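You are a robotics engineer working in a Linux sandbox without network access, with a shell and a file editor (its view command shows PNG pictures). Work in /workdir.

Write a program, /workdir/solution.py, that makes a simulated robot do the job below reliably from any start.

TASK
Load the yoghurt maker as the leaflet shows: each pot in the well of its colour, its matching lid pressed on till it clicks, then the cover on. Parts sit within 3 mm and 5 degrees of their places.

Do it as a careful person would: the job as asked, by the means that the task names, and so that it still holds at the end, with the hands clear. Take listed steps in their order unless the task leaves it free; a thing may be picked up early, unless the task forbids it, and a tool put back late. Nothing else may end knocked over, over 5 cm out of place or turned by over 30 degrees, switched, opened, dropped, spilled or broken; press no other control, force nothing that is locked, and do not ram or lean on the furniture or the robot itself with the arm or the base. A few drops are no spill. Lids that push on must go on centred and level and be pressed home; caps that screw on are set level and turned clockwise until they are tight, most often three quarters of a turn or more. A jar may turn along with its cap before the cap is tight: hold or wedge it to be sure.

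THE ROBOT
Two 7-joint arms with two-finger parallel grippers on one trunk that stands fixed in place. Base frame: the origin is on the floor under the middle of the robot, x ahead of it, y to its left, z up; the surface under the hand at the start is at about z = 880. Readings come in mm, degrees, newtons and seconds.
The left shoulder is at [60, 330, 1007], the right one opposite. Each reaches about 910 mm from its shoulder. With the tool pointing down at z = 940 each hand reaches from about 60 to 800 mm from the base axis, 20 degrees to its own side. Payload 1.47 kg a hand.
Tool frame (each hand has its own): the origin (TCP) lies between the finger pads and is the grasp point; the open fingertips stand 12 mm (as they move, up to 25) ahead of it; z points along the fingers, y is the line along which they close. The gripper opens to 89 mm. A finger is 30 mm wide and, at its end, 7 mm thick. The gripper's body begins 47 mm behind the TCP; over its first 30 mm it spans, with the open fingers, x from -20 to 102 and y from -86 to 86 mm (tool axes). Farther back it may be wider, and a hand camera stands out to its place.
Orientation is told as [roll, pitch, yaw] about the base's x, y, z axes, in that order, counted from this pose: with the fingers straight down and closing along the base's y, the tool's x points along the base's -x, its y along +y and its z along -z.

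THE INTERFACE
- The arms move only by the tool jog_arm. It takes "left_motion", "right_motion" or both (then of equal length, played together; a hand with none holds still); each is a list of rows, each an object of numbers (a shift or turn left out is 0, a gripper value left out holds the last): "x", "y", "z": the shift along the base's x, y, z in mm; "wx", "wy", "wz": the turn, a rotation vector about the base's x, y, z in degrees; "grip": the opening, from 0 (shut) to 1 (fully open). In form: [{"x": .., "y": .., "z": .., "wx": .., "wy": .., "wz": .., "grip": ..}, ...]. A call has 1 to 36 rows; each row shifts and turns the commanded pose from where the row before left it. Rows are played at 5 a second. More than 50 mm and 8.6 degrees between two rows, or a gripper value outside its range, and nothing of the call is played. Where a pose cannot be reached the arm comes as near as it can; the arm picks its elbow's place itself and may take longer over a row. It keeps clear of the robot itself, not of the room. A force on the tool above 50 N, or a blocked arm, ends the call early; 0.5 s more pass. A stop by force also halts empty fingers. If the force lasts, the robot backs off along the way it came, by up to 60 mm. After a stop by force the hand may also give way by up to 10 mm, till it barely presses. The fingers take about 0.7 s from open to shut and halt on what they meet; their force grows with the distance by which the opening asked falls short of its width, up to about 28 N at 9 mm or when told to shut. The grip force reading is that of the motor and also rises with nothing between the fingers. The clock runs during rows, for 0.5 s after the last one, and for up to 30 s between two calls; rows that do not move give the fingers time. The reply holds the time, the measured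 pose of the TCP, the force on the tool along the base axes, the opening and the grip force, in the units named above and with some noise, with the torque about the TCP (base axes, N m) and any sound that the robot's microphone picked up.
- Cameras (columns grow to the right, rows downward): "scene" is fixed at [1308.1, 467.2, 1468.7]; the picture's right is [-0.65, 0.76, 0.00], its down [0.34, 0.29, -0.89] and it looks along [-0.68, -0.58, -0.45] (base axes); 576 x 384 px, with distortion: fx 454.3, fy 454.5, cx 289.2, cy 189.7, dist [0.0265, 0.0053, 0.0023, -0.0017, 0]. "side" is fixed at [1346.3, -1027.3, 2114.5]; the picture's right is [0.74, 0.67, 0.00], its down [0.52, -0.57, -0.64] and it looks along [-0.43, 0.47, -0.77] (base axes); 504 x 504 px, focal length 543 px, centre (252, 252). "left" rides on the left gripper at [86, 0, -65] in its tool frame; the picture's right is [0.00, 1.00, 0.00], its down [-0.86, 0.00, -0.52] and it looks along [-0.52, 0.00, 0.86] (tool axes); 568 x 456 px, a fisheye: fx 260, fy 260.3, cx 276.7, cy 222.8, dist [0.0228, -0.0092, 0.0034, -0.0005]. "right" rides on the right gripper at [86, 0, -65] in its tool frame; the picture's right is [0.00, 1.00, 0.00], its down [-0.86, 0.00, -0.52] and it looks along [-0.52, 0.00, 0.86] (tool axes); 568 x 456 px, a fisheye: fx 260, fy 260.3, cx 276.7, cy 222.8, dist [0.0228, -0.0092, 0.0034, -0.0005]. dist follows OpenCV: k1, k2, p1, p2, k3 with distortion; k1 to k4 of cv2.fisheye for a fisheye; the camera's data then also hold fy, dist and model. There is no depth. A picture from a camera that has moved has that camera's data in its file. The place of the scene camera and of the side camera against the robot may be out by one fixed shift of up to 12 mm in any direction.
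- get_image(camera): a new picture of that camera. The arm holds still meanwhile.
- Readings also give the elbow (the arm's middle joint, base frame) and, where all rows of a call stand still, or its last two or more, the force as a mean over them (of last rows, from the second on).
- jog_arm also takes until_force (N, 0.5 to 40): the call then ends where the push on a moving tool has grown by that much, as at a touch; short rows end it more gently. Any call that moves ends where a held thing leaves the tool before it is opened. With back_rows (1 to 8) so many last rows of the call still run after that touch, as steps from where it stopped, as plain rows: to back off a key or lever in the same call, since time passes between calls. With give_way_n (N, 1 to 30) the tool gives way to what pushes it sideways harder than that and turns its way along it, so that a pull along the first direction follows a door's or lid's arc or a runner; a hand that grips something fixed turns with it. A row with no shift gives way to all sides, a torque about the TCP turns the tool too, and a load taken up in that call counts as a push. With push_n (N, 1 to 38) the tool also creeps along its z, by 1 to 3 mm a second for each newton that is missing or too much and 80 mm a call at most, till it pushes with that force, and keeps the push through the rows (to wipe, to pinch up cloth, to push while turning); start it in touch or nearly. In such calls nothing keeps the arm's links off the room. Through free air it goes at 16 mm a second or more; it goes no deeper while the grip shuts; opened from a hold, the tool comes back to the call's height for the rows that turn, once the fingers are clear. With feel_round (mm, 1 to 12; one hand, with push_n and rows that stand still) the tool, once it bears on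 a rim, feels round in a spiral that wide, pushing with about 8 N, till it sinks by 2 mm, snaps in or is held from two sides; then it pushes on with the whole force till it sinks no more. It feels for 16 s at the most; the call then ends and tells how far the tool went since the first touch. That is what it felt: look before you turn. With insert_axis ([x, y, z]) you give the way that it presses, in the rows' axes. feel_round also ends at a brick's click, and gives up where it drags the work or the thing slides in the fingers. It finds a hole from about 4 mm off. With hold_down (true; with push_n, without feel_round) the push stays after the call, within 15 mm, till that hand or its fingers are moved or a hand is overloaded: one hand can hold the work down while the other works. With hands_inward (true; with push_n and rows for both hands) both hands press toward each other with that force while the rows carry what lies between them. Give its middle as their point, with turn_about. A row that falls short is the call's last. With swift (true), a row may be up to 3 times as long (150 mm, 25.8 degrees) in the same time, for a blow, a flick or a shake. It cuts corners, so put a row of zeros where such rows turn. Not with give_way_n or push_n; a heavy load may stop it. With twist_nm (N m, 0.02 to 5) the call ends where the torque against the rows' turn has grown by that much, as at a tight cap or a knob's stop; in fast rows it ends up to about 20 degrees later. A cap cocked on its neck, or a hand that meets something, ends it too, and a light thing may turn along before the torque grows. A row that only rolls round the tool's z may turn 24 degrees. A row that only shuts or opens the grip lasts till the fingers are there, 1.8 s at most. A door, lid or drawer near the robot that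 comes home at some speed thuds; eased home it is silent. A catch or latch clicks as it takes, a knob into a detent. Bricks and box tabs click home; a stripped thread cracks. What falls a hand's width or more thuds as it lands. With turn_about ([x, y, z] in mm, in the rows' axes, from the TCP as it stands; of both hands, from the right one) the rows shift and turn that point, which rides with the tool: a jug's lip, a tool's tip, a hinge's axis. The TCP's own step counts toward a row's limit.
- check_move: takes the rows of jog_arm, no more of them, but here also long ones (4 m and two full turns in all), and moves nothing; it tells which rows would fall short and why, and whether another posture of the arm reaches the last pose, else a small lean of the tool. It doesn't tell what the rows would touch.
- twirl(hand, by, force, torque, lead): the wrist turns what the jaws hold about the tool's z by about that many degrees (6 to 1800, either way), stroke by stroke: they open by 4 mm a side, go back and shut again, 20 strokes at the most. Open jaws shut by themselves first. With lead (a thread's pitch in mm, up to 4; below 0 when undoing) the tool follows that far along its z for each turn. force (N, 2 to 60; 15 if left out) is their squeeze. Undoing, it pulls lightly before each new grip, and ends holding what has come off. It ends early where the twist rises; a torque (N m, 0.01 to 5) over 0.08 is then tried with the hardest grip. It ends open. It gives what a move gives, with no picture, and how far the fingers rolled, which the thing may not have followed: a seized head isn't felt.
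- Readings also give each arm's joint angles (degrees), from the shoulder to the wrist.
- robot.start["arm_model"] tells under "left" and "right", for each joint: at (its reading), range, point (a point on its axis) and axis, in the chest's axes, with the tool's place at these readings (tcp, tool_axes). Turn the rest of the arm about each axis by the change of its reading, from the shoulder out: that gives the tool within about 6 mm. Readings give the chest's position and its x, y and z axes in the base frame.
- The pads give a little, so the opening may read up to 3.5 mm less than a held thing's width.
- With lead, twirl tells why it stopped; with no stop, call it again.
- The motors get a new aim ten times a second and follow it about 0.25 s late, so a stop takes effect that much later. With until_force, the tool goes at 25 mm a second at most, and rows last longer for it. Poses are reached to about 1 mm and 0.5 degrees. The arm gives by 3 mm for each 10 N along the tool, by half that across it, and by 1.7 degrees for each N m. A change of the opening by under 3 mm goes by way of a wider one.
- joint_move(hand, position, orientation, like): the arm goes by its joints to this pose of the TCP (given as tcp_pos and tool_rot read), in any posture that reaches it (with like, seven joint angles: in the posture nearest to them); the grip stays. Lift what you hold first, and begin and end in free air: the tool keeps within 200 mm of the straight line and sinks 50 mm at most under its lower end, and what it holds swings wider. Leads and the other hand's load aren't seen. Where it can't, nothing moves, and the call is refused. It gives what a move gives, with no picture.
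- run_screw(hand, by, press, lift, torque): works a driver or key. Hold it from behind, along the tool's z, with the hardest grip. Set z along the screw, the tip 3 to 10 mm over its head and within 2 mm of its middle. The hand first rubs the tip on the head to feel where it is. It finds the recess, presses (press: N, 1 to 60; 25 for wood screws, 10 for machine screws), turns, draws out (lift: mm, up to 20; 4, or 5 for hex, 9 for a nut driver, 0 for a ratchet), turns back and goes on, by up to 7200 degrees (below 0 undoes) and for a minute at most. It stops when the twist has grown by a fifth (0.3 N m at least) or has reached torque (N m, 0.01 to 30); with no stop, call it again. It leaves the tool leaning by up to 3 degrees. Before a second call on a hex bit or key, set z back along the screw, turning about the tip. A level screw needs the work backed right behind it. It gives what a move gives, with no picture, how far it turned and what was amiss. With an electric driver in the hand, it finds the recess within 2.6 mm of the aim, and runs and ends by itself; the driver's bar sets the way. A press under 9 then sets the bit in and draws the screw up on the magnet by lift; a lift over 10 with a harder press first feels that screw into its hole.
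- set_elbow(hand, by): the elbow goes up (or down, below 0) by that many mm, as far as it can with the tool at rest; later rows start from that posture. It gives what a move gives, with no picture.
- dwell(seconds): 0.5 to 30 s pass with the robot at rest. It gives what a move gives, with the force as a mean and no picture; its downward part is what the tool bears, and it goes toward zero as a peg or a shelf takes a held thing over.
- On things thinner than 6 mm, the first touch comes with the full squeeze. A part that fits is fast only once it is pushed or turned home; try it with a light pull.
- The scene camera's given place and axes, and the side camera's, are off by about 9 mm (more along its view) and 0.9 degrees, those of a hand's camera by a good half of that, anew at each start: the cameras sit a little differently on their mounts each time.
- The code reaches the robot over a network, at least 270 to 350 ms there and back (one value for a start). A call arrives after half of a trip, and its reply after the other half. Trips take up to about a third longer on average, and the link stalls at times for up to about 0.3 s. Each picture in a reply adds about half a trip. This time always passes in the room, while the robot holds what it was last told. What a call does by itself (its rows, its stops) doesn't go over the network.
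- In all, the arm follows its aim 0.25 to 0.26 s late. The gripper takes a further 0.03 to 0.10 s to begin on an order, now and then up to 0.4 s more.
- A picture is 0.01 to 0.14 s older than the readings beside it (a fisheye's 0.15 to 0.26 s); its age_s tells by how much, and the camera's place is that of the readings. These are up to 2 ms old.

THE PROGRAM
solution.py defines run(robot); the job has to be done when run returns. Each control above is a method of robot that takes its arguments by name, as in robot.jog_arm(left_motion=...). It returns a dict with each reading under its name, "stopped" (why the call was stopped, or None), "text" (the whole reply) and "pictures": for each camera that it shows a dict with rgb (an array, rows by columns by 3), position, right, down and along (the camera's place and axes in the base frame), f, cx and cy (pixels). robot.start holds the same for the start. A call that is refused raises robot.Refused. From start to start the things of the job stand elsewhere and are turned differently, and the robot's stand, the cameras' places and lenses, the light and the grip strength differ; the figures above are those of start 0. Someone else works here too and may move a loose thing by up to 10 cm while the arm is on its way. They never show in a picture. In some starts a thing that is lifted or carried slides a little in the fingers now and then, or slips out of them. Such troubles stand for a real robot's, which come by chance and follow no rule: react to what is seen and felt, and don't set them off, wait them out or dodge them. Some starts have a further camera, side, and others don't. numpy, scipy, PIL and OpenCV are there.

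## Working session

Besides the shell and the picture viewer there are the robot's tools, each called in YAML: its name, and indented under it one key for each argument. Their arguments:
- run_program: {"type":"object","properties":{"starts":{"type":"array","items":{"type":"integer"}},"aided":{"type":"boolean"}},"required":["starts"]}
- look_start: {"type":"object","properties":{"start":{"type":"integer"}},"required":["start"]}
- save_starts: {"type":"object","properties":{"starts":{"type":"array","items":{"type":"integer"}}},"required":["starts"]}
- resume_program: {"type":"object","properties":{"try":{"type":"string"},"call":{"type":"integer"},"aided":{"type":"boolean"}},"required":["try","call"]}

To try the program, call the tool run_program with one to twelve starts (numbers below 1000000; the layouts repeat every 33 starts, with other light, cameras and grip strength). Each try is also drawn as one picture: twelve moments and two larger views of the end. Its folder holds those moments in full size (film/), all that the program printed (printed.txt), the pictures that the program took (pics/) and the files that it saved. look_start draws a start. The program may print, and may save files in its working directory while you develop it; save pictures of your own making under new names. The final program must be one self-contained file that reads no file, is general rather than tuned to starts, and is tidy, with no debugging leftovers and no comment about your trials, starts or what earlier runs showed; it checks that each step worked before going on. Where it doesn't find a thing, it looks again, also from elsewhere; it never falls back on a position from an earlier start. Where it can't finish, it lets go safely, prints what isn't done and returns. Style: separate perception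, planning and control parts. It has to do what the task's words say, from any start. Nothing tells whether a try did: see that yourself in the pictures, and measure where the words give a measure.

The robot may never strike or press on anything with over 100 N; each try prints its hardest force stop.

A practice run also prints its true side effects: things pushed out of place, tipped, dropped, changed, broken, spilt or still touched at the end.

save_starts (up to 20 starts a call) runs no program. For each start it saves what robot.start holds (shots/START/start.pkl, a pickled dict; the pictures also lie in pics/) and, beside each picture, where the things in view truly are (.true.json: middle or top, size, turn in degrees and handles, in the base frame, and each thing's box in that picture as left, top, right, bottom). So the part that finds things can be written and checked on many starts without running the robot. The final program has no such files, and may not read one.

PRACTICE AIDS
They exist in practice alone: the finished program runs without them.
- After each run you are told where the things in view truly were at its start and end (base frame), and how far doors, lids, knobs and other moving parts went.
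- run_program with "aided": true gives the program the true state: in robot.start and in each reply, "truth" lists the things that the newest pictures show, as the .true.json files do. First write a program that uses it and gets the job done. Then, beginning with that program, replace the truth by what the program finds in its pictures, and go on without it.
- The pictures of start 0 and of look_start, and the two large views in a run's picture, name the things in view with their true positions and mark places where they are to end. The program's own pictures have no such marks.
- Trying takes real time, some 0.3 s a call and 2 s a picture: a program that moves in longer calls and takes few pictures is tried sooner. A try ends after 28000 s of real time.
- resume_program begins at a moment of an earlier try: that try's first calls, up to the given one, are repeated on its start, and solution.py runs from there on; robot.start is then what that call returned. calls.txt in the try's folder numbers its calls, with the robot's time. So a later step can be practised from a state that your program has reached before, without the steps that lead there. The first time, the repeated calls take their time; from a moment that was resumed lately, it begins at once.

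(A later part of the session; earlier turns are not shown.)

run_program:
  starts: [42,51,61,63,36,52]
  aided: true

```text
start 42: the program ran to its end; ended at 599 s after 295 calls; force stops 0; side effects: none; picture: runs/026_start42/film.png
truly, at the start (base frame, mm): yoghurt maker middle [605.0, -230.0, 905.0], turned -90.0 degrees; plain yoghurt pot middle [666.0, -40.0, 925.0], turned 116.0 degrees; strawberry yoghurt pot middle [610.0, 125.0, 925.0], turned -65.0 degrees; lemon yoghurt pot middle [697.0, 211.0, 925.0], turned -110.0 degrees; pistachio yoghurt pot middle [610.0, 211.0, 925.0], turned -74.0 degrees; blueberry yoghurt pot middle [437.0, -122.0, 916.0], turned 179.0 degrees; chocolate yoghurt pot middle [697.0, 125.0, 925.0], turned -101.0 degrees; yoghurt maker cover middle [606.0, -482.0, 927.0], turned -97.0 degrees; white pot lid middle [487.0, 181.0, 897.0], turned -32.0 degrees; red pot lid middle [535.0, -64.0, 897.0], turned 15.0 degrees; yellow pot lid middle [388.0, -22.0, 888.0], turned -46.0 degrees; green pot lid middle [426.0, 69.0, 888.0], turned -171.0 degrees; blue pot lid middle [610.0, 39.0, 897.0], turned 90.0 degrees; brown pot lid middle [515.0, 23.0, 897.0], turned -173.0 degrees; lever middle [662.0, 370.0, 1069.0], turned to 0.1 degrees (shut 0.0, open 85.0); yoghurt pot board middle [610.0, 82.0, 884.0], turned -90.0 degrees
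truly, at the end (base frame, mm): yoghurt maker middle [605.0, -230.0, 905.0], turned -90.0 degrees; plain yoghurt pot middle [608.0, -301.0, 940.0], turned 21.0 degrees; strawberry yoghurt pot middle [671.0, -265.0, 940.0], turned -174.0 degrees; lemon yoghurt pot middle [671.0, -194.0, 940.0], turned 155.0 degrees; pistachio yoghurt pot middle [608.0, -158.0, 940.0], turned 162.0 degrees; blueberry yoghurt pot middle [547.0, -193.0, 940.0], turned 158.0 degrees; chocolate yoghurt pot middle [547.0, -267.0, 940.0], turned 166.0 degrees; yoghurt maker cover middle [606.0, -482.0, 927.0], turned -97.0 degrees; white pot lid middle [263.0, -117.0, 888.0], turned -117.0 degrees; red pot lid middle [671.0, -265.0, 973.0], turned -97.0 degrees; yellow pot lid middle [671.0, -194.0, 973.0], turned -94.0 degrees; green pot lid middle [426.0, 69.0, 888.0], turned -171.0 degrees; blue pot lid middle [610.0, 39.0, 897.0], turned 90.0 degrees; brown pot lid middle [515.0, 23.0, 897.0], turned -173.0 degrees; walnut middle [507.0, 502.0, 903.0], turned -54.0 degrees; nut bowl middle [520.0, 510.0, 901.0], turned 90.0 degrees
truly, parts that move: lever turns from 0 (shut) to 85 (open) degrees: 0.1 at the start, 0.1 to 0.1 on the way, 0.1 at the end; switch turns from -7 (shut) to 7 (open) degrees: -7 at the start, -7 to -7 on the way, -7 at the end; sandwich press switch turns from -7 (shut) to 7 (open) degrees: -7 at the start, -7 to -7 on the way, -7 at the end; second upper bench drawer from the left slides from 0 (shut) to 405 (open) mm: 0 at the start, 0 to 0 on the way, 0 at the end; reamer turns from 0 (shut) to 90 (open) degrees: 0 at the start, 0 to 0 on the way, 0 at the end; third upper bench drawer from the left slides from 0 (shut) to 405 (open) mm: 0 at the start,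 0 to 0 on the way, 0 at the end; second lower bench drawer from the left slides from 0 (shut) to 405 (open) mm: 0 at the start, 0 to 0 on the way, 0 at the end
faults {'white lid': 'flip2', 'blue lid': 'near50'}
blue pot: it is not where it was; looking again
flipping white lid
white lid: it does not show where it was let go; looking again
Not in place: white lid, brown lid, blue lid, green lid, cover.
Traceback (most recent call last):
  File "solution.py", line 1732, in run
    try: _run(rec)
         ~~~~^^^^^
  File "solution.py", line 1669, in run
    job.run()
    ~~~~~~~^^
  File "solution.py", line 1436, in run
    choice = self.planner.next_move(due)
  File "solution.py", line 1200, in next_move
    return next(((part, move) for part, move in moves if move.cost < np.inf), None)
  File "solution.py", line 1200, in <genexpr>
    return next(((part, move) for part, move in moves if move.cost < np.inf), None)
                                                ^^^^^
  File "solution.py", line 1199, in <genexpr>
    moves = ((part, self.choose(part)) for part in parts if part.pose)
                    ~~~~~~~~~~~^^^^^^
  File "solution.py", line 1706, in g
    r = f(*a, **k); after(r, *a, **k); return r
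                    ~~~~~^^^^^^^^^^^^
  File "solution.py", line 1720, in plan
    cur[0] = part; say('plan', part, m.hand, f'cost {m.cost:.1f}', m.hold and f'pitch {yaw_and_lean(m.hold.tool.rot)[1][1]:.0f}', f'spot {tilt_of(m.spot.axis):.0f}' if m.spot else '', 'UPTURNED' * part.upturned)
                                                                                                                                                                                        ~~~~~~~~~~~^~~~~~~~~~~~~~~
TypeError: can't multiply sequence by non-int of type 'numpy.bool'
real 942 cpu 70 MB 298

start 51: the program ran to its end; ended at 599 s after 293 calls; force stops 0; side effects: none; picture: runs/026_start51/film.png
truly, at the start (base frame, mm): yoghurt maker middle [605.0, -230.0, 905.0], turned -90.0 degrees; plain yoghurt pot middle [697.0, 39.0, 925.0], turned -92.0 degrees; strawberry yoghurt pot middle [656.0, 212.0, 925.0], turned -130.0 degrees; lemon yoghurt pot middle [367.0, 141.0, 916.0], turned 23.0 degrees; pistachio yoghurt pot middle [395.0, 240.0, 916.0], turned -44.0 degrees; blueberry yoghurt pot middle [697.0, -47.0, 925.0], turned -83.0 degrees; chocolate yoghurt pot middle [697.0, 116.0, 925.0], turned 96.0 degrees; yoghurt maker cover middle [606.0, -497.0, 927.0], turned -90.0 degrees; white pot lid middle [523.0, 211.0, 897.0], turned 90.0 degrees; red pot lid middle [481.0, -69.0, 895.0], turned 10.0 degrees; yellow pot lid middle [573.0, -50.0, 897.0], turned 2.0 degrees; green pot lid middle [523.0, 125.0, 897.0], turned 90.0 degrees; blue pot lid middle [611.0, 91.0, 897.0], turned -158.0 degrees; brown pot lid middle [379.0, 32.0, 888.0], turned 108.0 degrees; yoghurt pot board middle [610.0, 82.0, 884.0], turned -90.0 degrees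; lever middle [662.0, 370.0, 1069.0], turned to 0.1 degrees (shut 0.0, open 85.0)
truly, at the end (base frame, mm): yoghurt maker middle [605.0, -230.0, 905.0], turned -90.0 degrees; plain yoghurt pot middle [607.0, -302.0, 940.0], turned -2.0 degrees; strawberry yoghurt pot middle [671.0, -265.0, 940.0], turned 112.0 degrees; lemon yoghurt pot middle [670.0, -195.0, 940.0], turned -27.0 degrees; pistachio yoghurt pot middle [608.0, -158.0, 940.0], turned -102.0 degrees; blueberry yoghurt pot middle [546.0, -193.0, 940.0], turned -97.0 degrees; chocolate yoghurt pot middle [546.0, -266.0, 940.0], turned 8.0 degrees; yoghurt maker cover middle [606.0, -497.0, 927.0], turned -90.0 degrees; white pot lid middle [523.0, 211.0, 897.0], turned 90.0 degrees; red pot lid middle [481.0, -69.0, 895.0], turned 10.0 degrees; yellow pot lid middle [684.0, -98.0, 895.0], turned -99.0 degrees; green pot lid middle [523.0, 125.0, 897.0], turned 90.0 degrees; blue pot lid middle [611.0, 91.0, 897.0], turned -158.0 degrees; brown pot lid middle [379.0, 32.0, 888.0], turned 108.0 degrees; walnut middle [507.0, 502.0, 903.0], turned -54.0 degrees; nut bowl middle [520.0, 510.0, 901.0], turned 90.0 degrees
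truly, parts that move: lever turns from 0 (shut) to 85 (open) degrees: 0.1 at the start, 0.1 to 0.1 on the way, 0.1 at the end; switch turns from -7 (shut) to 7 (open) degrees: -7 at the start, -7 to -7 on the way, -7 at the end; second upper bench drawer from the left slides from 0 (shut) to 405 (open) mm: 0 at the start, 0 to 0 on the way, 0 at the end; sandwich press switch turns from -7 (shut) to 7 (open) degrees: -7 at the start, -7 to -7 on the way, -7 at the end; reamer turns from 0 (shut) to 90 (open) degrees: 0 at the start, 0 to 0 on the way, 0 at the end; third upper bench drawer from the left slides from 0 (shut) to 405 (open) mm: 0 at the start, 0 to 0 on the way, 0 at the end
faults {'yellow lid': 'near30', 'brown lid': 'near40', 'white pot': 'near50'}
drop white pot near50 [-41.  28.  67.]
white pot: it slipped out of the fingers; looking again
drop yellow lid near30 [-16.  23.  23.]
yellow lid: it slipped out of the fingers; looking again
Not in place: yellow lid, red lid, white lid, brown lid, blue lid, green lid, cover.
Traceback (most recent call last):
  File "solution.py", line 1732, in run
    try: _run(rec)
         ~~~~^^^^^
  File "solution.py", line 1669, in run
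    job.run()
    ~~~~~~~^^
  File "solution.py", line 1436, in run
    choice = self.planner.next_move(due)
  File "solution.py", line 1200, in next_move
    return next(((part, move) for part, move in moves if move.cost < np.inf), None)
  File "solution.py", line 1200, in <genexpr>
    return next(((part, move) for part, move in moves if move.cost < np.inf), None)
                                                ^^^^^
  File "solution.py", line 1199, in <genexpr>
    moves = ((part, self.choose(part)) for part in parts if part.pose)
                    ~~~~~~~~~~~^^^^^^
  File "solution.py", line 1706, in g
    r = f(*a, **k); after(r, *a, **k); return r
                    ~~~~~^^^^^^^^^^^^
  File "solution.py", line 1720, in plan
    cur[0] = part; say('plan', part, m.hand, f'cost {m.cost:.1f}', m.hold and f'pitch {yaw_and_lean(m.hold.tool.rot)[1][1]:.0f}', f'spot {tilt_of(m.spot.axis):.0f}' if m.spot else '', 'UPTURNED' * part.upturned)
                                                                                                                                                                                        ~~~~~~~~~~~^~~~~~~~~~~~~~~
TypeError: can't multiply sequence by non-int of type 'numpy.bool'
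real 906 cpu 125 MB 340

start 61: the program ran to its end; ended at 635 s after 306 calls; force stops 0; side effects: none; picture: runs/026_start61/film.png
truly, at the start (base frame, mm): yoghurt maker middle [605.0, -230.0, 905.0], turned -90.0 degrees; plain yoghurt pot middle [697.0, 39.0, 925.0], turned -92.0 degrees; strawberry yoghurt pot middle [521.0, 141.0, 925.0], turned -70.0 degrees; lemon yoghurt pot middle [697.0, 211.0, 925.0], turned -110.0 degrees; pistachio yoghurt pot middle [538.0, 244.0, 925.0], turned 177.0 degrees; blueberry yoghurt pot middle [697.0, -47.0, 925.0], turned -83.0 degrees; chocolate yoghurt pot middle [697.0, 125.0, 925.0], turned -101.0 degrees; yoghurt maker cover middle [542.0, -474.0, 927.0], turned -3.0 degrees; white pot lid middle [382.0, 159.0, 888.0], turned -104.0 degrees; red pot lid middle [523.0, -47.0, 897.0], turned 90.0 degrees; yellow pot lid middle [606.0, -66.0, 897.0], turned -7.0 degrees; green pot lid middle [425.0, -182.0, 888.0], turned 77.0 degrees; blue pot lid middle [610.0, 39.0, 897.0], turned 90.0 degrees; brown pot lid middle [465.0, 34.0, 894.0], turned -108.0 degrees; lever middle [662.0, 370.0, 1069.0], turned to 0.1 degrees (shut 0.0, open 85.0); yoghurt pot board middle [610.0, 82.0, 884.0], turned -90.0 degrees
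truly, at the end (base frame, mm): yoghurt maker middle [605.0, -230.0, 905.0], turned -90.0 degrees; plain yoghurt pot middle [608.0, -303.0, 940.0], turned 14.0 degrees; strawberry yoghurt pot middle [670.0, -265.0, 940.0], turned -122.0 degrees; lemon yoghurt pot middle [671.0, -194.0, 940.0], turned 165.0 degrees; pistachio yoghurt pot middle [607.0, -159.0, 940.0], turned 55.0 degrees; blueberry yoghurt pot middle [545.0, -193.0, 940.0], turned 170.0 degrees; chocolate yoghurt pot middle [546.0, -266.0, 940.0], turned 58.0 degrees; yoghurt maker cover middle [542.0, -474.0, 927.0], turned -3.0 degrees; white pot lid middle [382.0, 159.0, 888.0], turned -104.0 degrees; red pot lid middle [594.0, -233.0, 932.0], turned 179.0 degrees; yellow pot lid middle [671.0, -194.0, 973.0], turned 1.0 degrees; green pot lid middle [425.0, -182.0, 888.0], turned 77.0 degrees; blue pot lid middle [610.0, 39.0, 897.0], turned 90.0 degrees; brown pot lid middle [465.0, 34.0, 894.0], turned -107.0 degrees; walnut middle [508.0, 502.0, 903.0], turned -54.0 degrees; nut bowl middle [520.0, 510.0, 901.0], turned 90.0 degrees
truly, parts that move: lever turns from 0 (shut) to 85 (open) degrees: 0.1 at the start, 0.1 to 0.1 on the way, 0.1 at the end; switch turns from -7 (shut) to 7 (open) degrees: -7 at the start, -7 to -7 on the way, -7 at the end; sandwich press switch turns from -7 (shut) to 7 (open) degrees: -7 at the start, -7 to -7 on the way, -7 at the end; reamer turns from 0 (shut) to 90 (open) degrees: 0 at the start, 0 to 0 on the way, 0 at the end; second upper bench drawer from the left slides from 0 (shut) to 405 (open) mm: 0 at the start, 0 to 0 on the way, 0 at the end
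faults {'red lid': 'near55', 'white lid': 'near45', 'green lid': 'near60'}
brown pot: it is not where it was; looking again
drop red lid near55 [-30.  45.  26.]
red lid: it slipped out of the fingers; looking again
Not in place: red lid, white lid, brown lid, blue lid, green lid, cover.
Traceback (most recent call last):
  File "solution.py", line 1732, in run
    try: _run(rec)
         ~~~~^^^^^
  File "solution.py", line 1669, in run
    job.run()
    ~~~~~~~^^
  File "solution.py", line 1436, in run
    choice = self.planner.next_move(due)
  File "solution.py", line 1200, in next_move
    return next(((part, move) for part, move in moves if move.cost < np.inf), None)
  File "solution.py", line 1200, in <genexpr>
    return next(((part, move) for part, move in moves if move.cost < np.inf), None)
                                                ^^^^^
  File "solution.py", line 1199, in <genexpr>
    moves = ((part, self.choose(part)) for part in parts if part.pose)
                    ~~~~~~~~~~~^^^^^^
  File "solution.py", line 1706, in g
    r = f(*a, **k); after(r, *a, **k); return r
                    ~~~~~^^^^^^^^^^^^
  File "solution.py", line 1720, in plan
    cur[0] = part; say('plan', part, m.hand, f'cost {m.cost:.1f}', m.hold and f'pitch {yaw_and_lean(m.hold.tool.rot)[1][1]:.0f}', f'spot {tilt_of(m.spot.axis):.0f}' if m.spot else '', 'UPTURNED' * part.upturned)
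                                                                                                                                                                                        ~~~~~~~~~~~^~~~~~~~~~~~~~~
TypeError: can't multiply sequence by non-int of type 'numpy.bool'
real 1019 cpu 125 MB 344

start 63: the program ran to its end; ended at 543 s after 274 calls; force stops 0; side effects: none; picture: runs/026_start63/film.png
truly, at the start (base frame, mm): yoghurt maker middle [605.0, -280.0, 905.0], turned -90.0 degrees; plain yoghurt pot middle [697.0, -11.0, 925.0], turned -92.0 degrees; strawberry yoghurt pot middle [401.0, 150.0, 916.0], turned 136.0 degrees; lemon yoghurt pot middle [697.0, 161.0, 925.0], turned -110.0 degrees; pistachio yoghurt pot middle [610.0, 161.0, 925.0], turned -74.0 degrees; blueberry yoghurt pot middle [354.0, -53.0, 916.0], turned -39.0 degrees; chocolate yoghurt pot middle [688.0, -99.0, 925.0], turned -121.0 degrees; yoghurt maker cover middle [597.0, -545.0, 927.0], turned -97.0 degrees; white pot lid middle [523.0, 161.0, 897.0], turned 90.0 degrees; red pot lid middle [467.0, -114.0, 895.0], turned -106.0 degrees; yellow pot lid middle [604.0, -121.0, 897.0], turned 4.0 degrees; green pot lid middle [523.0, 75.0, 897.0], turned 90.0 degrees; blue pot lid middle [610.0, -11.0, 897.0], turned 90.0 degrees; brown pot lid middle [523.0, -11.0, 897.0], turned 90.0 degrees; lever middle [662.0, 320.0, 1069.0], turned to 0.1 degrees (shut 0.0, open 85.0); yoghurt pot board middle [610.0, 32.0, 884.0], turned -90.0 degrees
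truly, at the end (base frame, mm): yoghurt maker middle [605.0, -280.0, 905.0], turned -90.0 degrees; plain yoghurt pot middle [619.0, -358.0, 945.0], turned -120.0 degrees; strawberry yoghurt pot middle [672.0, -315.0, 940.0], turned 77.0 degrees; lemon yoghurt pot middle [671.0, -244.0, 940.0], turned 69.0 degrees; pistachio yoghurt pot middle [610.0, 161.0, 925.0], turned -74.0 degrees; blueberry yoghurt pot middle [354.0, -53.0, 916.0], turned -39.0 degrees; chocolate yoghurt pot middle [688.0, -99.0, 925.0], turned -121.0 degrees; yoghurt maker cover middle [597.0, -545.0, 927.0], turned -97.0 degrees; white pot lid middle [523.0, 161.0, 897.0], turned 90.0 degrees; red pot lid middle [467.0, -114.0, 895.0], turned -106.0 degrees; yellow pot lid middle [604.0, -121.0, 897.0], turned 4.0 degrees; green pot lid middle [523.0, 75.0, 897.0], turned 90.0 degrees; blue pot lid middle [610.0, -11.0, 897.0], turned 90.0 degrees; brown pot lid middle [523.0, -11.0, 897.0], turned 90.0 degrees; walnut middle [507.0, 452.0, 903.0], turned -54.0 degrees; nut bowl middle [520.0, 460.0, 901.0], turned 90.0 degrees
truly, parts that move: lever turns from 0 (shut) to 85 (open) degrees: 0.1 at the start, 0.1 to 0.1 on the way, 0.1 at the end; switch turns from -7 (shut) to 7 (open) degrees: -7 at the start, -7 to -7 on the way, -7 at the end; vent key slides from 0 (shut) to 2 (open) mm: -0 at the start, -0 to -0 on the way, -0 at the end; second upper bench drawer from the left slides from 0 (shut) to 405 (open) mm: 0 at the start, 0 to 0 on the way, 0 at the end; sandwich press switch turns from -7 (shut) to 7 (open) degrees: -7 at the start, -7 to -7 on the way, -7 at the end; second lower bench drawer from the left slides from 0 (shut) to 405 (open) mm: 0 at the start, 0 to 0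 on the way, 0 at the end; reamer turns from 0 (shut) to 90 (open) degrees: 0 at the start, 0 to 0 on the way, 0 at the end
faults {'white pot': 'near10', 'yellow lid': 'flip2'}
yellow pot: it slipped out of the fingers; looking again
white pot: it slipped out of the fingers; looking again
drop white pot near10 [-10.   7.  68.]
white pot: it slipped out of the fingers; looking again
Stopped: the white pot is lost or cannot be gripped where it is.
Not in place: white pot, brown pot, blue pot, green pot, yellow lid, red lid, white lid, brown lid, blue lid, green lid, cover.
real 922 cpu 157 MB 342

start 36: the program ran to its end; ended at 962 s after 469 calls; force stops 0; side effects: none; picture: runs/026_start36/film.png
truly, at the start (base frame, mm): yoghurt maker middle [655.0, -330.0, 905.0], turned -90.0 degrees; plain yoghurt pot middle [747.0, -61.0, 925.0], turned -92.0 degrees; strawberry yoghurt pot middle [579.0, 142.0, 925.0], turned -152.0 degrees; lemon yoghurt pot middle [747.0, 111.0, 925.0], turned -110.0 degrees; pistachio yoghurt pot middle [662.0, 132.0, 925.0], turned -11.0 degrees; blueberry yoghurt pot middle [747.0, -147.0, 925.0], turned -83.0 degrees; chocolate yoghurt pot middle [644.0, 36.0, 925.0], turned -170.0 degrees; yoghurt maker cover middle [658.0, -593.0, 927.0], turned -7.0 degrees; white pot lid middle [421.0, 132.0, 888.0], turned -172.0 degrees; red pot lid middle [636.0, -161.0, 897.0], turned 162.0 degrees; yellow pot lid middle [572.0, -71.0, 897.0], turned 77.0 degrees; green pot lid middle [540.0, 21.0, 897.0], turned 66.0 degrees; blue pot lid middle [459.0, -267.0, 888.0], turned 101.0 degrees; brown pot lid middle [422.0, -101.0, 888.0], turned -92.0 degrees; lever middle [712.0, 270.0, 1069.0], turned to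 0.1 degrees (shut 0.0, open 85.0); yoghurt pot board middle [660.0, -18.0, 884.0], turned -90.0 degrees
truly, at the end (base frame, mm): yoghurt maker middle [655.0, -330.0, 905.0], turned -90.0 degrees; plain yoghurt pot middle [658.0, -402.0, 940.0], turned 175.0 degrees; strawberry yoghurt pot middle [721.0, -365.0, 940.0], turned 98.0 degrees; lemon yoghurt pot middle [721.0, -293.0, 940.0], turned 21.0 degrees; pistachio yoghurt pot middle [659.0, -258.0, 940.0], turned -126.0 degrees; blueberry yoghurt pot middle [596.0, -294.0, 940.0], turned -164.0 degrees; chocolate yoghurt pot middle [596.0, -366.0, 940.0], turned -121.0 degrees; yoghurt maker cover middle [658.0, -593.0, 927.0], turned -7.0 degrees; white pot lid middle [323.0, -34.0, 909.0], turned 82.0 degrees; red pot lid middle [721.0, -365.0, 973.0], turned 74.0 degrees; yellow pot lid middle [721.0, -293.0, 973.0], turned 42.0 degrees; green pot lid middle [540.0, 21.0, 897.0], turned 66.0 degrees; blue pot lid middle [459.0, -267.0, 888.0], turned 101.0 degrees; brown pot lid middle [422.0, -101.0, 888.0], turned -92.0 degrees; walnut middle [558.0, 402.0, 903.0], turned -54.0 degrees; walnut middle [571.0, 425.0, 902.0], turned -178.0 degrees
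truly, parts that move: lever turns from 0 (shut) to 85 (open) degrees: 0.1 at the start, 0.1 to 0.1 on the way, 0.1 at the end; switch turns from -7 (shut) to 7 (open) degrees: -7 at the start, -7 to -7 on the way, -7 at the end; vent key slides from 0 (shut) to 2 (open) mm: -0 at the start, -0 to -0 on the way, -0 at the end; second upper bench drawer from the left slides from 0 (shut) to 405 (open) mm: 0 at the start, 0 to 0 on the way, 0 at the end; sandwich press switch turns from -7 (shut) to 7 (open) degrees: -7 at the start, -7 to -7 on the way, -7 at the end; second lower bench drawer from the left slides from 0 (shut) to 405 (open) mm: 0 at the start, 0 to 0 on the way, 0 at the end; reamer turns from 0 (shut) to 90 (open) degrees: 0 at the start, 0 to 0 on the way, 0 at the end; third upper bench drawer from the left slides from 0 (shut) to 405 (open) mm: 0 at the start, 0 to 0 on the way, 0 at the end
faults {'yellow pot': 'lay100', 'blue lid': 'flip2', 'white lid': 'flip1'}
laid yellow pot [320.  -10.  881.1]
yellow pot: laid down; looking again
brown pot: it slipped out of the fingers; looking again
brown pot: it slipped out of the fingers; looking again
flipping white lid
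white lid: flipped on purpose; looking again
Not in place: white lid, brown lid, blue lid, green lid, cover.
Traceback (most recent call last):
  File "solution.py", line 1732, in run
    try: _run(rec)
         ~~~~^^^^^
  File "solution.py", line 1669, in run
    job.run()
    ~~~~~~~^^
  File "solution.py", line 1436, in run
    choice = self.planner.next_move(due)
  File "solution.py", line 1200, in next_move
    return next(((part, move) for part, move in moves if move.cost < np.inf), None)
  File "solution.py", line 1200, in <genexpr>
    return next(((part, move) for part, move in moves if move.cost < np.inf), None)
                                                ^^^^^
  File "solution.py", line 1199, in <genexpr>
    moves = ((part, self.choose(part)) for part in parts if part.pose)
                    ~~~~~~~~~~~^^^^^^
  File "solution.py", line 1706, in g
    r = f(*a, **k); after(r, *a, **k); return r
                    ~~~~~^^^^^^^^^^^^
  File "solution.py", line 1720, in plan
    cur[0] = part; say('plan', part, m.hand, f'cost {m.cost:.1f}', m.hold and f'pitch {yaw_and_lean(m.hold.tool.rot)[1][1]:.0f}', f'spot {tilt_of(m.spot.axis):.0f}' if m.spot else '', 'UPTURNED' * part.upturned)
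                                                                                                                                                                                        ~~~~~~~~~~~^~~~~~~~~~~~~~~
TypeError: can't multiply sequence by non-int of type 'numpy.bool'
real 1411 cpu 231 MB 350

start 52: the program ran to its end; ended at 943 s after 453 calls; force stops 0; side effects: none; picture: runs/026_start52/film.png
truly, at the start (base frame, mm): yoghurt maker middle [605.0, -280.0, 905.0], turned -90.0 degrees; plain yoghurt pot middle [697.0, -11.0, 925.0], turned -92.0 degrees; strawberry yoghurt pot middle [604.0, 169.0, 925.0], turned -23.0 degrees; lemon yoghurt pot middle [697.0, 161.0, 925.0], turned -110.0 degrees; pistachio yoghurt pot middle [397.0, 83.0, 916.0], turned -35.0 degrees; blueberry yoghurt pot middle [685.0, -86.0, 925.0], turned 5.0 degrees; chocolate yoghurt pot middle [697.0, 75.0, 925.0], turned -101.0 degrees; yoghurt maker cover middle [602.0, -543.0, 927.0], turned -104.0 degrees; white pot lid middle [499.0, 188.0, 897.0], turned -44.0 degrees; red pot lid middle [496.0, -115.0, 897.0], turned 63.0 degrees; yellow pot lid middle [390.0, -4.0, 888.0], turned 178.0 degrees; green pot lid middle [521.0, 100.0, 897.0], turned -85.0 degrees; blue pot lid middle [588.0, -124.0, 897.0], turned -86.0 degrees; brown pot lid middle [594.0, -20.0, 897.0], turned 159.0 degrees; lever middle [662.0, 320.0, 1069.0], turned to 0.1 degrees (shut 0.0, open 85.0); yoghurt pot board middle [610.0, 32.0, 884.0], turned -90.0 degrees
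truly, at the end (base frame, mm): yoghurt maker middle [605.0, -280.0, 905.0], turned -90.0 degrees; plain yoghurt pot middle [609.0, -352.0, 940.0], turned -71.0 degrees; strawberry yoghurt pot middle [671.0, -315.0, 940.0], turned -163.0 degrees; lemon yoghurt pot middle [670.0, -244.0, 940.0], turned 157.0 degrees; pistachio yoghurt pot middle [607.0, -208.0, 940.0], turned -73.0 degrees; blueberry yoghurt pot middle [546.0, -243.0, 940.0], turned -88.0 degrees; chocolate yoghurt pot middle [547.0, -316.0, 940.0], turned 172.0 degrees; yoghurt maker cover middle [602.0, -543.0, 927.0], turned -104.0 degrees; white pot lid middle [609.0, -352.0, 973.0], turned 136.0 degrees; red pot lid middle [671.0, -315.0, 973.0], turned 63.0 degrees; yellow pot lid middle [670.0, -244.0, 973.0], turned 125.0 degrees; green pot lid middle [607.0, -208.0, 973.0], turned -101.0 degrees; blue pot lid middle [546.0, -243.0, 973.0], turned -141.0 degrees; brown pot lid middle [384.0, -20.0, 909.0], turned 93.0 degrees; walnut middle [507.0, 452.0, 903.0], turned -54.0 degrees; nut bowl middle [520.0, 460.0, 901.0], turned 90.0 degrees
truly, parts that move: lever turns from 0 (shut) to 85 (open) degrees: 0.1 at the start, 0.1 to 0.1 on the way, 0.1 at the end; switch turns from -7 (shut) to 7 (open) degrees: -7 at the start, -7 to -7 on the way, -7 at the end; vent key slides from 0 (shut) to 2 (open) mm: -0 at the start, -0 to -0 on the way, -0 at the end; second upper bench drawer from the left slides from 0 (shut) to 405 (open) mm: 0 at the start, 0 to 0 on the way, 0 at the end; sandwich press switch turns from -7 (shut) to 7 (open) degrees: -7 at the start, -7 to -7 on the way, -7 at the end; reamer turns from 0 (shut) to 90 (open) degrees: 0 at the start, 0 to 0 on the way, 0 at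 the end; third upper bench drawer from the left slides from 0 (shut) to 405 (open) mm: 0 at the start, 0 to 0 on the way, 0 at the end; second lower bench drawer from the left slides from 0 (shut) to 405 (open) mm: 0 at the start, 0 to 0 on the way, 0 at the end
faults {'red lid': 'flip1', 'brown lid': 'flip2'}
flipping red lid
red lid: flipped on purpose; looking again
flipping brown lid
brown lid: it does not show where it was let go; looking again
Not in place: brown lid, cover.
Traceback (most recent call last):
  File "solution.py", line 1732, in run
    try: _run(rec)
         ~~~~^^^^^
  File "solution.py", line 1669, in run
    job.run()
    ~~~~~~~^^
  File "solution.py", line 1436, in run
    choice = self.planner.next_move(due)
  File "solution.py", line 1200, in next_move
    return next(((part, move) for part, move in moves if move.cost < np.inf), None)
  File "solution.py", line 1200, in <genexpr>
    return next(((part, move) for part, move in moves if move.cost < np.inf), None)
                                                ^^^^^
  File "solution.py", line 1199, in <genexpr>
    moves = ((part, self.choose(part)) for part in parts if part.pose)
                    ~~~~~~~~~~~^^^^^^
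  File "solution.py", line 1706, in g
    r = f(*a, **k); after(r, *a, **k); return r
                    ~~~~~^^^^^^^^^^^^
  File "solution.py", line 1720, in plan
    cur[0] = part; say('plan', part, m.hand, f'cost {m.cost:.1f}', m.hold and f'pitch {yaw_and_lean(m.hold.tool.rot)[1][1]:.0f}', f'spot {tilt_of(m.spot.axis):.0f}' if m.spot else '', 'UPTURNED' * part.upturned)
                                                                                                                                                                                        ~~~~~~~~~~~^~~~~~~~~~~~~~~
TypeError: can't multiply sequence by non-int of type 'numpy.bool'
real 1531 cpu 194 MB 350
```

```bash
cd /workdir; ls; wc -l src/*.py; cat dev/rec.py; cat dev/mk.sh; cat dev/faults.py
```

```text
dev
keep
pics
runs
shots
solution.py
src
start0
v
  126 src/p0_head.py
  406 src/p1_see.py
  420 src/p2_things.py
  308 src/p3_plan.py
  142 src/p4_move.py
  271 src/p5_job.py
 1673 total


# ---- development wrapper
import pickle as _pickle, time as _time, traceback as _tb, resource as _res
_run = run
_LIMIT = 620
_FL = dict(yellow='lemon', red='strawberry', white='plain', brown='chocolate', blue='blueberry', green='pistachio')
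class _Rec:
    def __init__(s, robot):
        s.r = robot; s.start = robot.start; s.Refused = robot.Refused; s.n = 0; s.truth = {}
        s.log = [('start', {}, s.slim(robot.start))]
    def slim(s, rep):
        d = dict(rep)
        for t in d.get('truth', []): s.truth[t['name']] = dict(t, n=s.n)
        if d.get('pictures'): d['pictures'] = {c: {k: v for k, v in p.items() if k != 'rgb'} for c, p in d['pictures'].items()}
        return d
    def __getattr__(s, name):
        def call(**k):
            if s.n >= _LIMIT: raise RuntimeError('call limit')
            rep = getattr(s.r, name)(**k); s.n += 1
            s.log.append((name, k, s.slim(rep))); return rep
        return call
def _spy(rec):
    G = globals(); out = open('fits.txt', 'w', buffering=1); np.set_printoptions(precision=1, suppress=True, linewidth=220)
    last, cur, rec.fits = {}, [None], []
    def say(*a): print(rec.n, *a, file=out)
    def terr(part, pose):
        t = rec.truth.get('yoghurt maker cover' if part.kind is COVER else _FL[part.colour] + ' yoghurt pot' if part.kind is POT else part.colour + ' pot lid')
        return f"tilt {tilt_of(pose.axis):.1f}" + (f"/{t['tilt']} err {pose.apply([0, 0, part.kind.height / 2]) - t['centre']}" + ('' if t['n'] == rec.n else ' (old)') if t else f" at {pose.pos}")
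    def wrap(owner, name, after):
        f = owner[name] if isinstance(owner, dict) else getattr(owner, name)
        def g(*a, **k):
            r = f(*a, **k); after(r, *a, **k); return r
        owner.__setitem__(name, g) if isinstance(owner, dict) else setattr(owner, name, g)
    def keep(what, part, view, e, r):
        rec.fits.append(dict(n=rec.n, what=what, part=str(part), gap=view.gap, camera=(view.camera.pos, view.camera.rot), expected=(e.pos, e.rot), pose=(last['pose'].pos, last['pose'].rot), q=last['q']))
        say(what, part, 'OK' if r else 'NONE', f"q {last['q']:.2f} d", last['pose'].pos - e.pos, terr(part, last['pose']), f"col {colour_mismatch(last['rgb'], part.colour):.1f}" if what == 'sight' else '')
    wrap(G, 'best_fit', lambda r, *a, **k: last.update(pose=r[0], q=r[1]))
    wrap(G, 'colour_of', lambda r, *a, **k: last.update(rgb=r))
    wrap(G, 'fit_maker', lambda r, *a, **k: last.update(maker=r))
    wrap(G, 'calibrate', lambda r, *a, **k: say('calib', r[0].round(3).tolist(), r[1].pos, f'q {r[2]:.2f}'))
    wrap(G, 'sight_in_hand', lambda r, kind, view, e, *a: keep(' hand', cur[0], view, e, r))
    wrap(Scene, 'sight', lambda r, sc, part, view, e: keep('sight', part, view, e, r))
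    wrap(Scene, 'track_maker', lambda r, sc, *a: say('  maker', r, f"q {last['maker'][1]:.2f}", sc.maker.pos, round(bearing(sc.maker.rot[:, 0]), 1)))
    wrap(Scene, 'find_parts', lambda r, sc, *a: say('found', *[f'\n     {p}: ' + (terr(p, p.pose) if p.pose else 'MISSING') for p in sc.parts if not p.placed]))
    def plan(m, pl, part, *a):
        cur[0] = part; say('plan', part, m.hand, f'cost {m.cost:.1f}', m.hold and f'pitch {yaw_and_lean(m.hold.tool.rot)[1][1]:.0f}', f'spot {tilt_of(m.spot.axis):.0f}' if m.spot else '', 'UPTURNED' * part.upturned)
    wrap(Planner, 'choose', plan)
    wrap(Job, 'seat', lambda r, job, arm, part, stance, goal, feel: say('  seat', part, r, 'off', arm.load.pos - goal.pos, arm.clicked))
    wrap(Scene, 'find_strays', lambda r, sc, *a: say('strays', *[f'\n     {p}: ' + (terr(p, p.pose) if p.pose else 'MISSING') + str(p.placed) for p in sc.parts]))
    def seats(r, sc, views):
        say('unseated', len(views), [str(p) for p in r])
        for p in sc.parts:
            if p in r:
                pose, q = fit_part(POT, views, p.pose, sc.columns(without=[p])); say('      ', p, f'q {q:.2f} d', pose.pos - p.pose.pos, terr(p, pose))
    wrap(Scene, 'unseated', seats)
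def run(robot):
    rec = _Rec(robot); t0 = _time.time(); _spy(rec)
    try: _run(rec)
    except Exception: _tb.print_exc()
    finally:
        _pickle.dump(rec.log, open('log.pkl', 'wb')); _pickle.dump(rec.fits, open('fits.pkl', 'wb'))
        print('real', round(_time.time() - t0), 'cpu', round(_time.process_time()), 'MB', _res.getrusage(_res.RUSAGE_SELF).ru_maxrss // 1024)
#!/bin/bash
cd /workdir
case "$1" in
final) cat src/p*.py > solution.py;;
faults) cat src/p*.py dev/rec.py dev/faults.py > solution.py;;
*) cat src/p*.py dev/rec.py > solution.py;;
esac
python3 -m py_compile solution.py && rm -rf __pycache__; python3 -m pyflakes solution.py 2>/dev/null; wc -l solution.py

# ---- deliberate faults, to exercise the recovery code
import os as _os, re as _re
_FAULTS = {
 0: {'white lid': 'flip2', 'blue lid': 'near50'},
 1: {'red lid': 'flip1', 'brown lid': 'flip2'},
 2: {'white pot': 'near10', 'yellow lid': 'flip2'},
 3: {'red lid': 'near55', 'white lid': 'near45', 'green lid': 'near60'},
 4: {'yellow pot': 'lay100', 'blue lid': 'flip2', 'white lid': 'flip1'},
 5: {'yellow lid': 'near30', 'brown lid': 'near40', 'white pot': 'near50'},
}
def _inject():
    for i in range(99):
        try: _os.mkdir(f'/tmp/fault_{i}'); break
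        except FileExistsError: pass
    faults = dict(_FAULTS[i % len(_FAULTS)]); print('faults', faults)
    place, seat, count = Job.place, Job.seat, {}
    def drop(arm):
        hold, arm.hold = arm.hold, None
        arm.jog([{'grip': (hold.kind.grip_width + 8) / FULL_OPENING}]); arm.hold = hold
        arm.jog([{'grip': 0.0}])
    def faulty_place(job, arm, part):
        f = faults.get(str(part), '')
        if f and f != 'offset' and not f.startswith('flip'):
            del faults[str(part)]; room, goal = job.planner.room(without=[part]), job.scene.goal(part)
            if f == 'belief':
                job.scene.set_maker(moved_on_bench(job.scene.maker, 30, 25, 10)); return place(job, arm, part)
            if f.startswith('lay'):
                spot = job.planner.free_spot(room); tool = arm.shoulder.tool_at(spot.pos + UP * 130, float(f[3:]))
                arm.travel(tool, room); tool = arm.shoulder.tool_at(spot.pos + UP * 130, float(f[3:]), (0, 52)); arm.move(tool)
                arm.glide([tool.raised(-100)], 3.0); hold, arm.hold = arm.hold, None; arm.jog([{'grip': 1.0}]); arm.move(tool)
                print('laid', part, spot.pos); arm.move(arm.shoulder.tool_at(spot.pos + UP * 150, float(f[3:]))); raise Trouble('laid down')
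            if f != 'lift':
                end = best_stance(arm.shoulder, arm.hold, goal, room).hover(arm.hold, goal)
                back = (arm.load.pos - goal.pos) * [1, 1, 0]; d = np.linalg.norm(back)
                path = transit(arm.shoulder, arm.aim, end, arm.hold.points(True), room, 4.0)
                want = {'hover': 0, 'mid': max(d * 0.7, min(d, 200)), 'centre': 0}.get(f) if f[:4] not in ('near', 'hide') else float(f[4:])
                target = min(path, key=lambda p: abs(level_distance(p.pos, end.pos) - want))
                if f == 'centre': target = end.shifted((job.scene.maker.pos - goal.pos) * [.9, .9, 0])
                arm.travel(target, room)
            print('drop', part, f, (arm.load.pos - goal.pos).round())
            if f.startswith('hide'):
                arm.release(); arm.move(arm.aim.raised(30)); part.pose, part.placed = goal, True; return
            drop(arm)
        place(job, arm, part)
    def faulty_seat(job, arm, part, stance, goal, feel):
        if faults.get(str(part)) == 'offset':
            goal = goal.shifted([3.0, 2.5, 0.0]); count[part] = count.get(part, 0) + 1
            if count[part] == 2: del faults[str(part)]
        return seat(job, arm, part, stance, goal, feel)
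    choose, set_down, fake = Planner.choose, Job.set_down, {}
    def faulty_choose(pl, part):
        if faults.get(str(part), '').startswith('flip'): fake[part] = int(faults.pop(str(part))[4]); part.upturned = True; print('flipping', part)
        return choose(pl, part)
    def faulty_set_down(job, arm, part, spot):
        try: set_down(job, arm, part, spot)
        except Trouble: fake.pop(part, 0); raise
        if part in fake and not part.upturned and (fake[part] == 1 or tilt_of(spot.axis) < 45): del fake[part]; raise Trouble('flipped on purpose')
    lose = Part.lose
    def faulty_lose(p, near): fake.pop(p, 0); lose(p, near)
    Part.looks, Part.lose = property(lambda p: UPTURNED_LID if p.upturned != (p in fake) else p.kind), faulty_lose
    Planner.choose, Job.set_down = faulty_choose, faulty_set_down
    Job.place, Job.seat = faulty_place, faulty_seat
_run2 = run
def run(robot):
    _inject(); _run2(robot)
```

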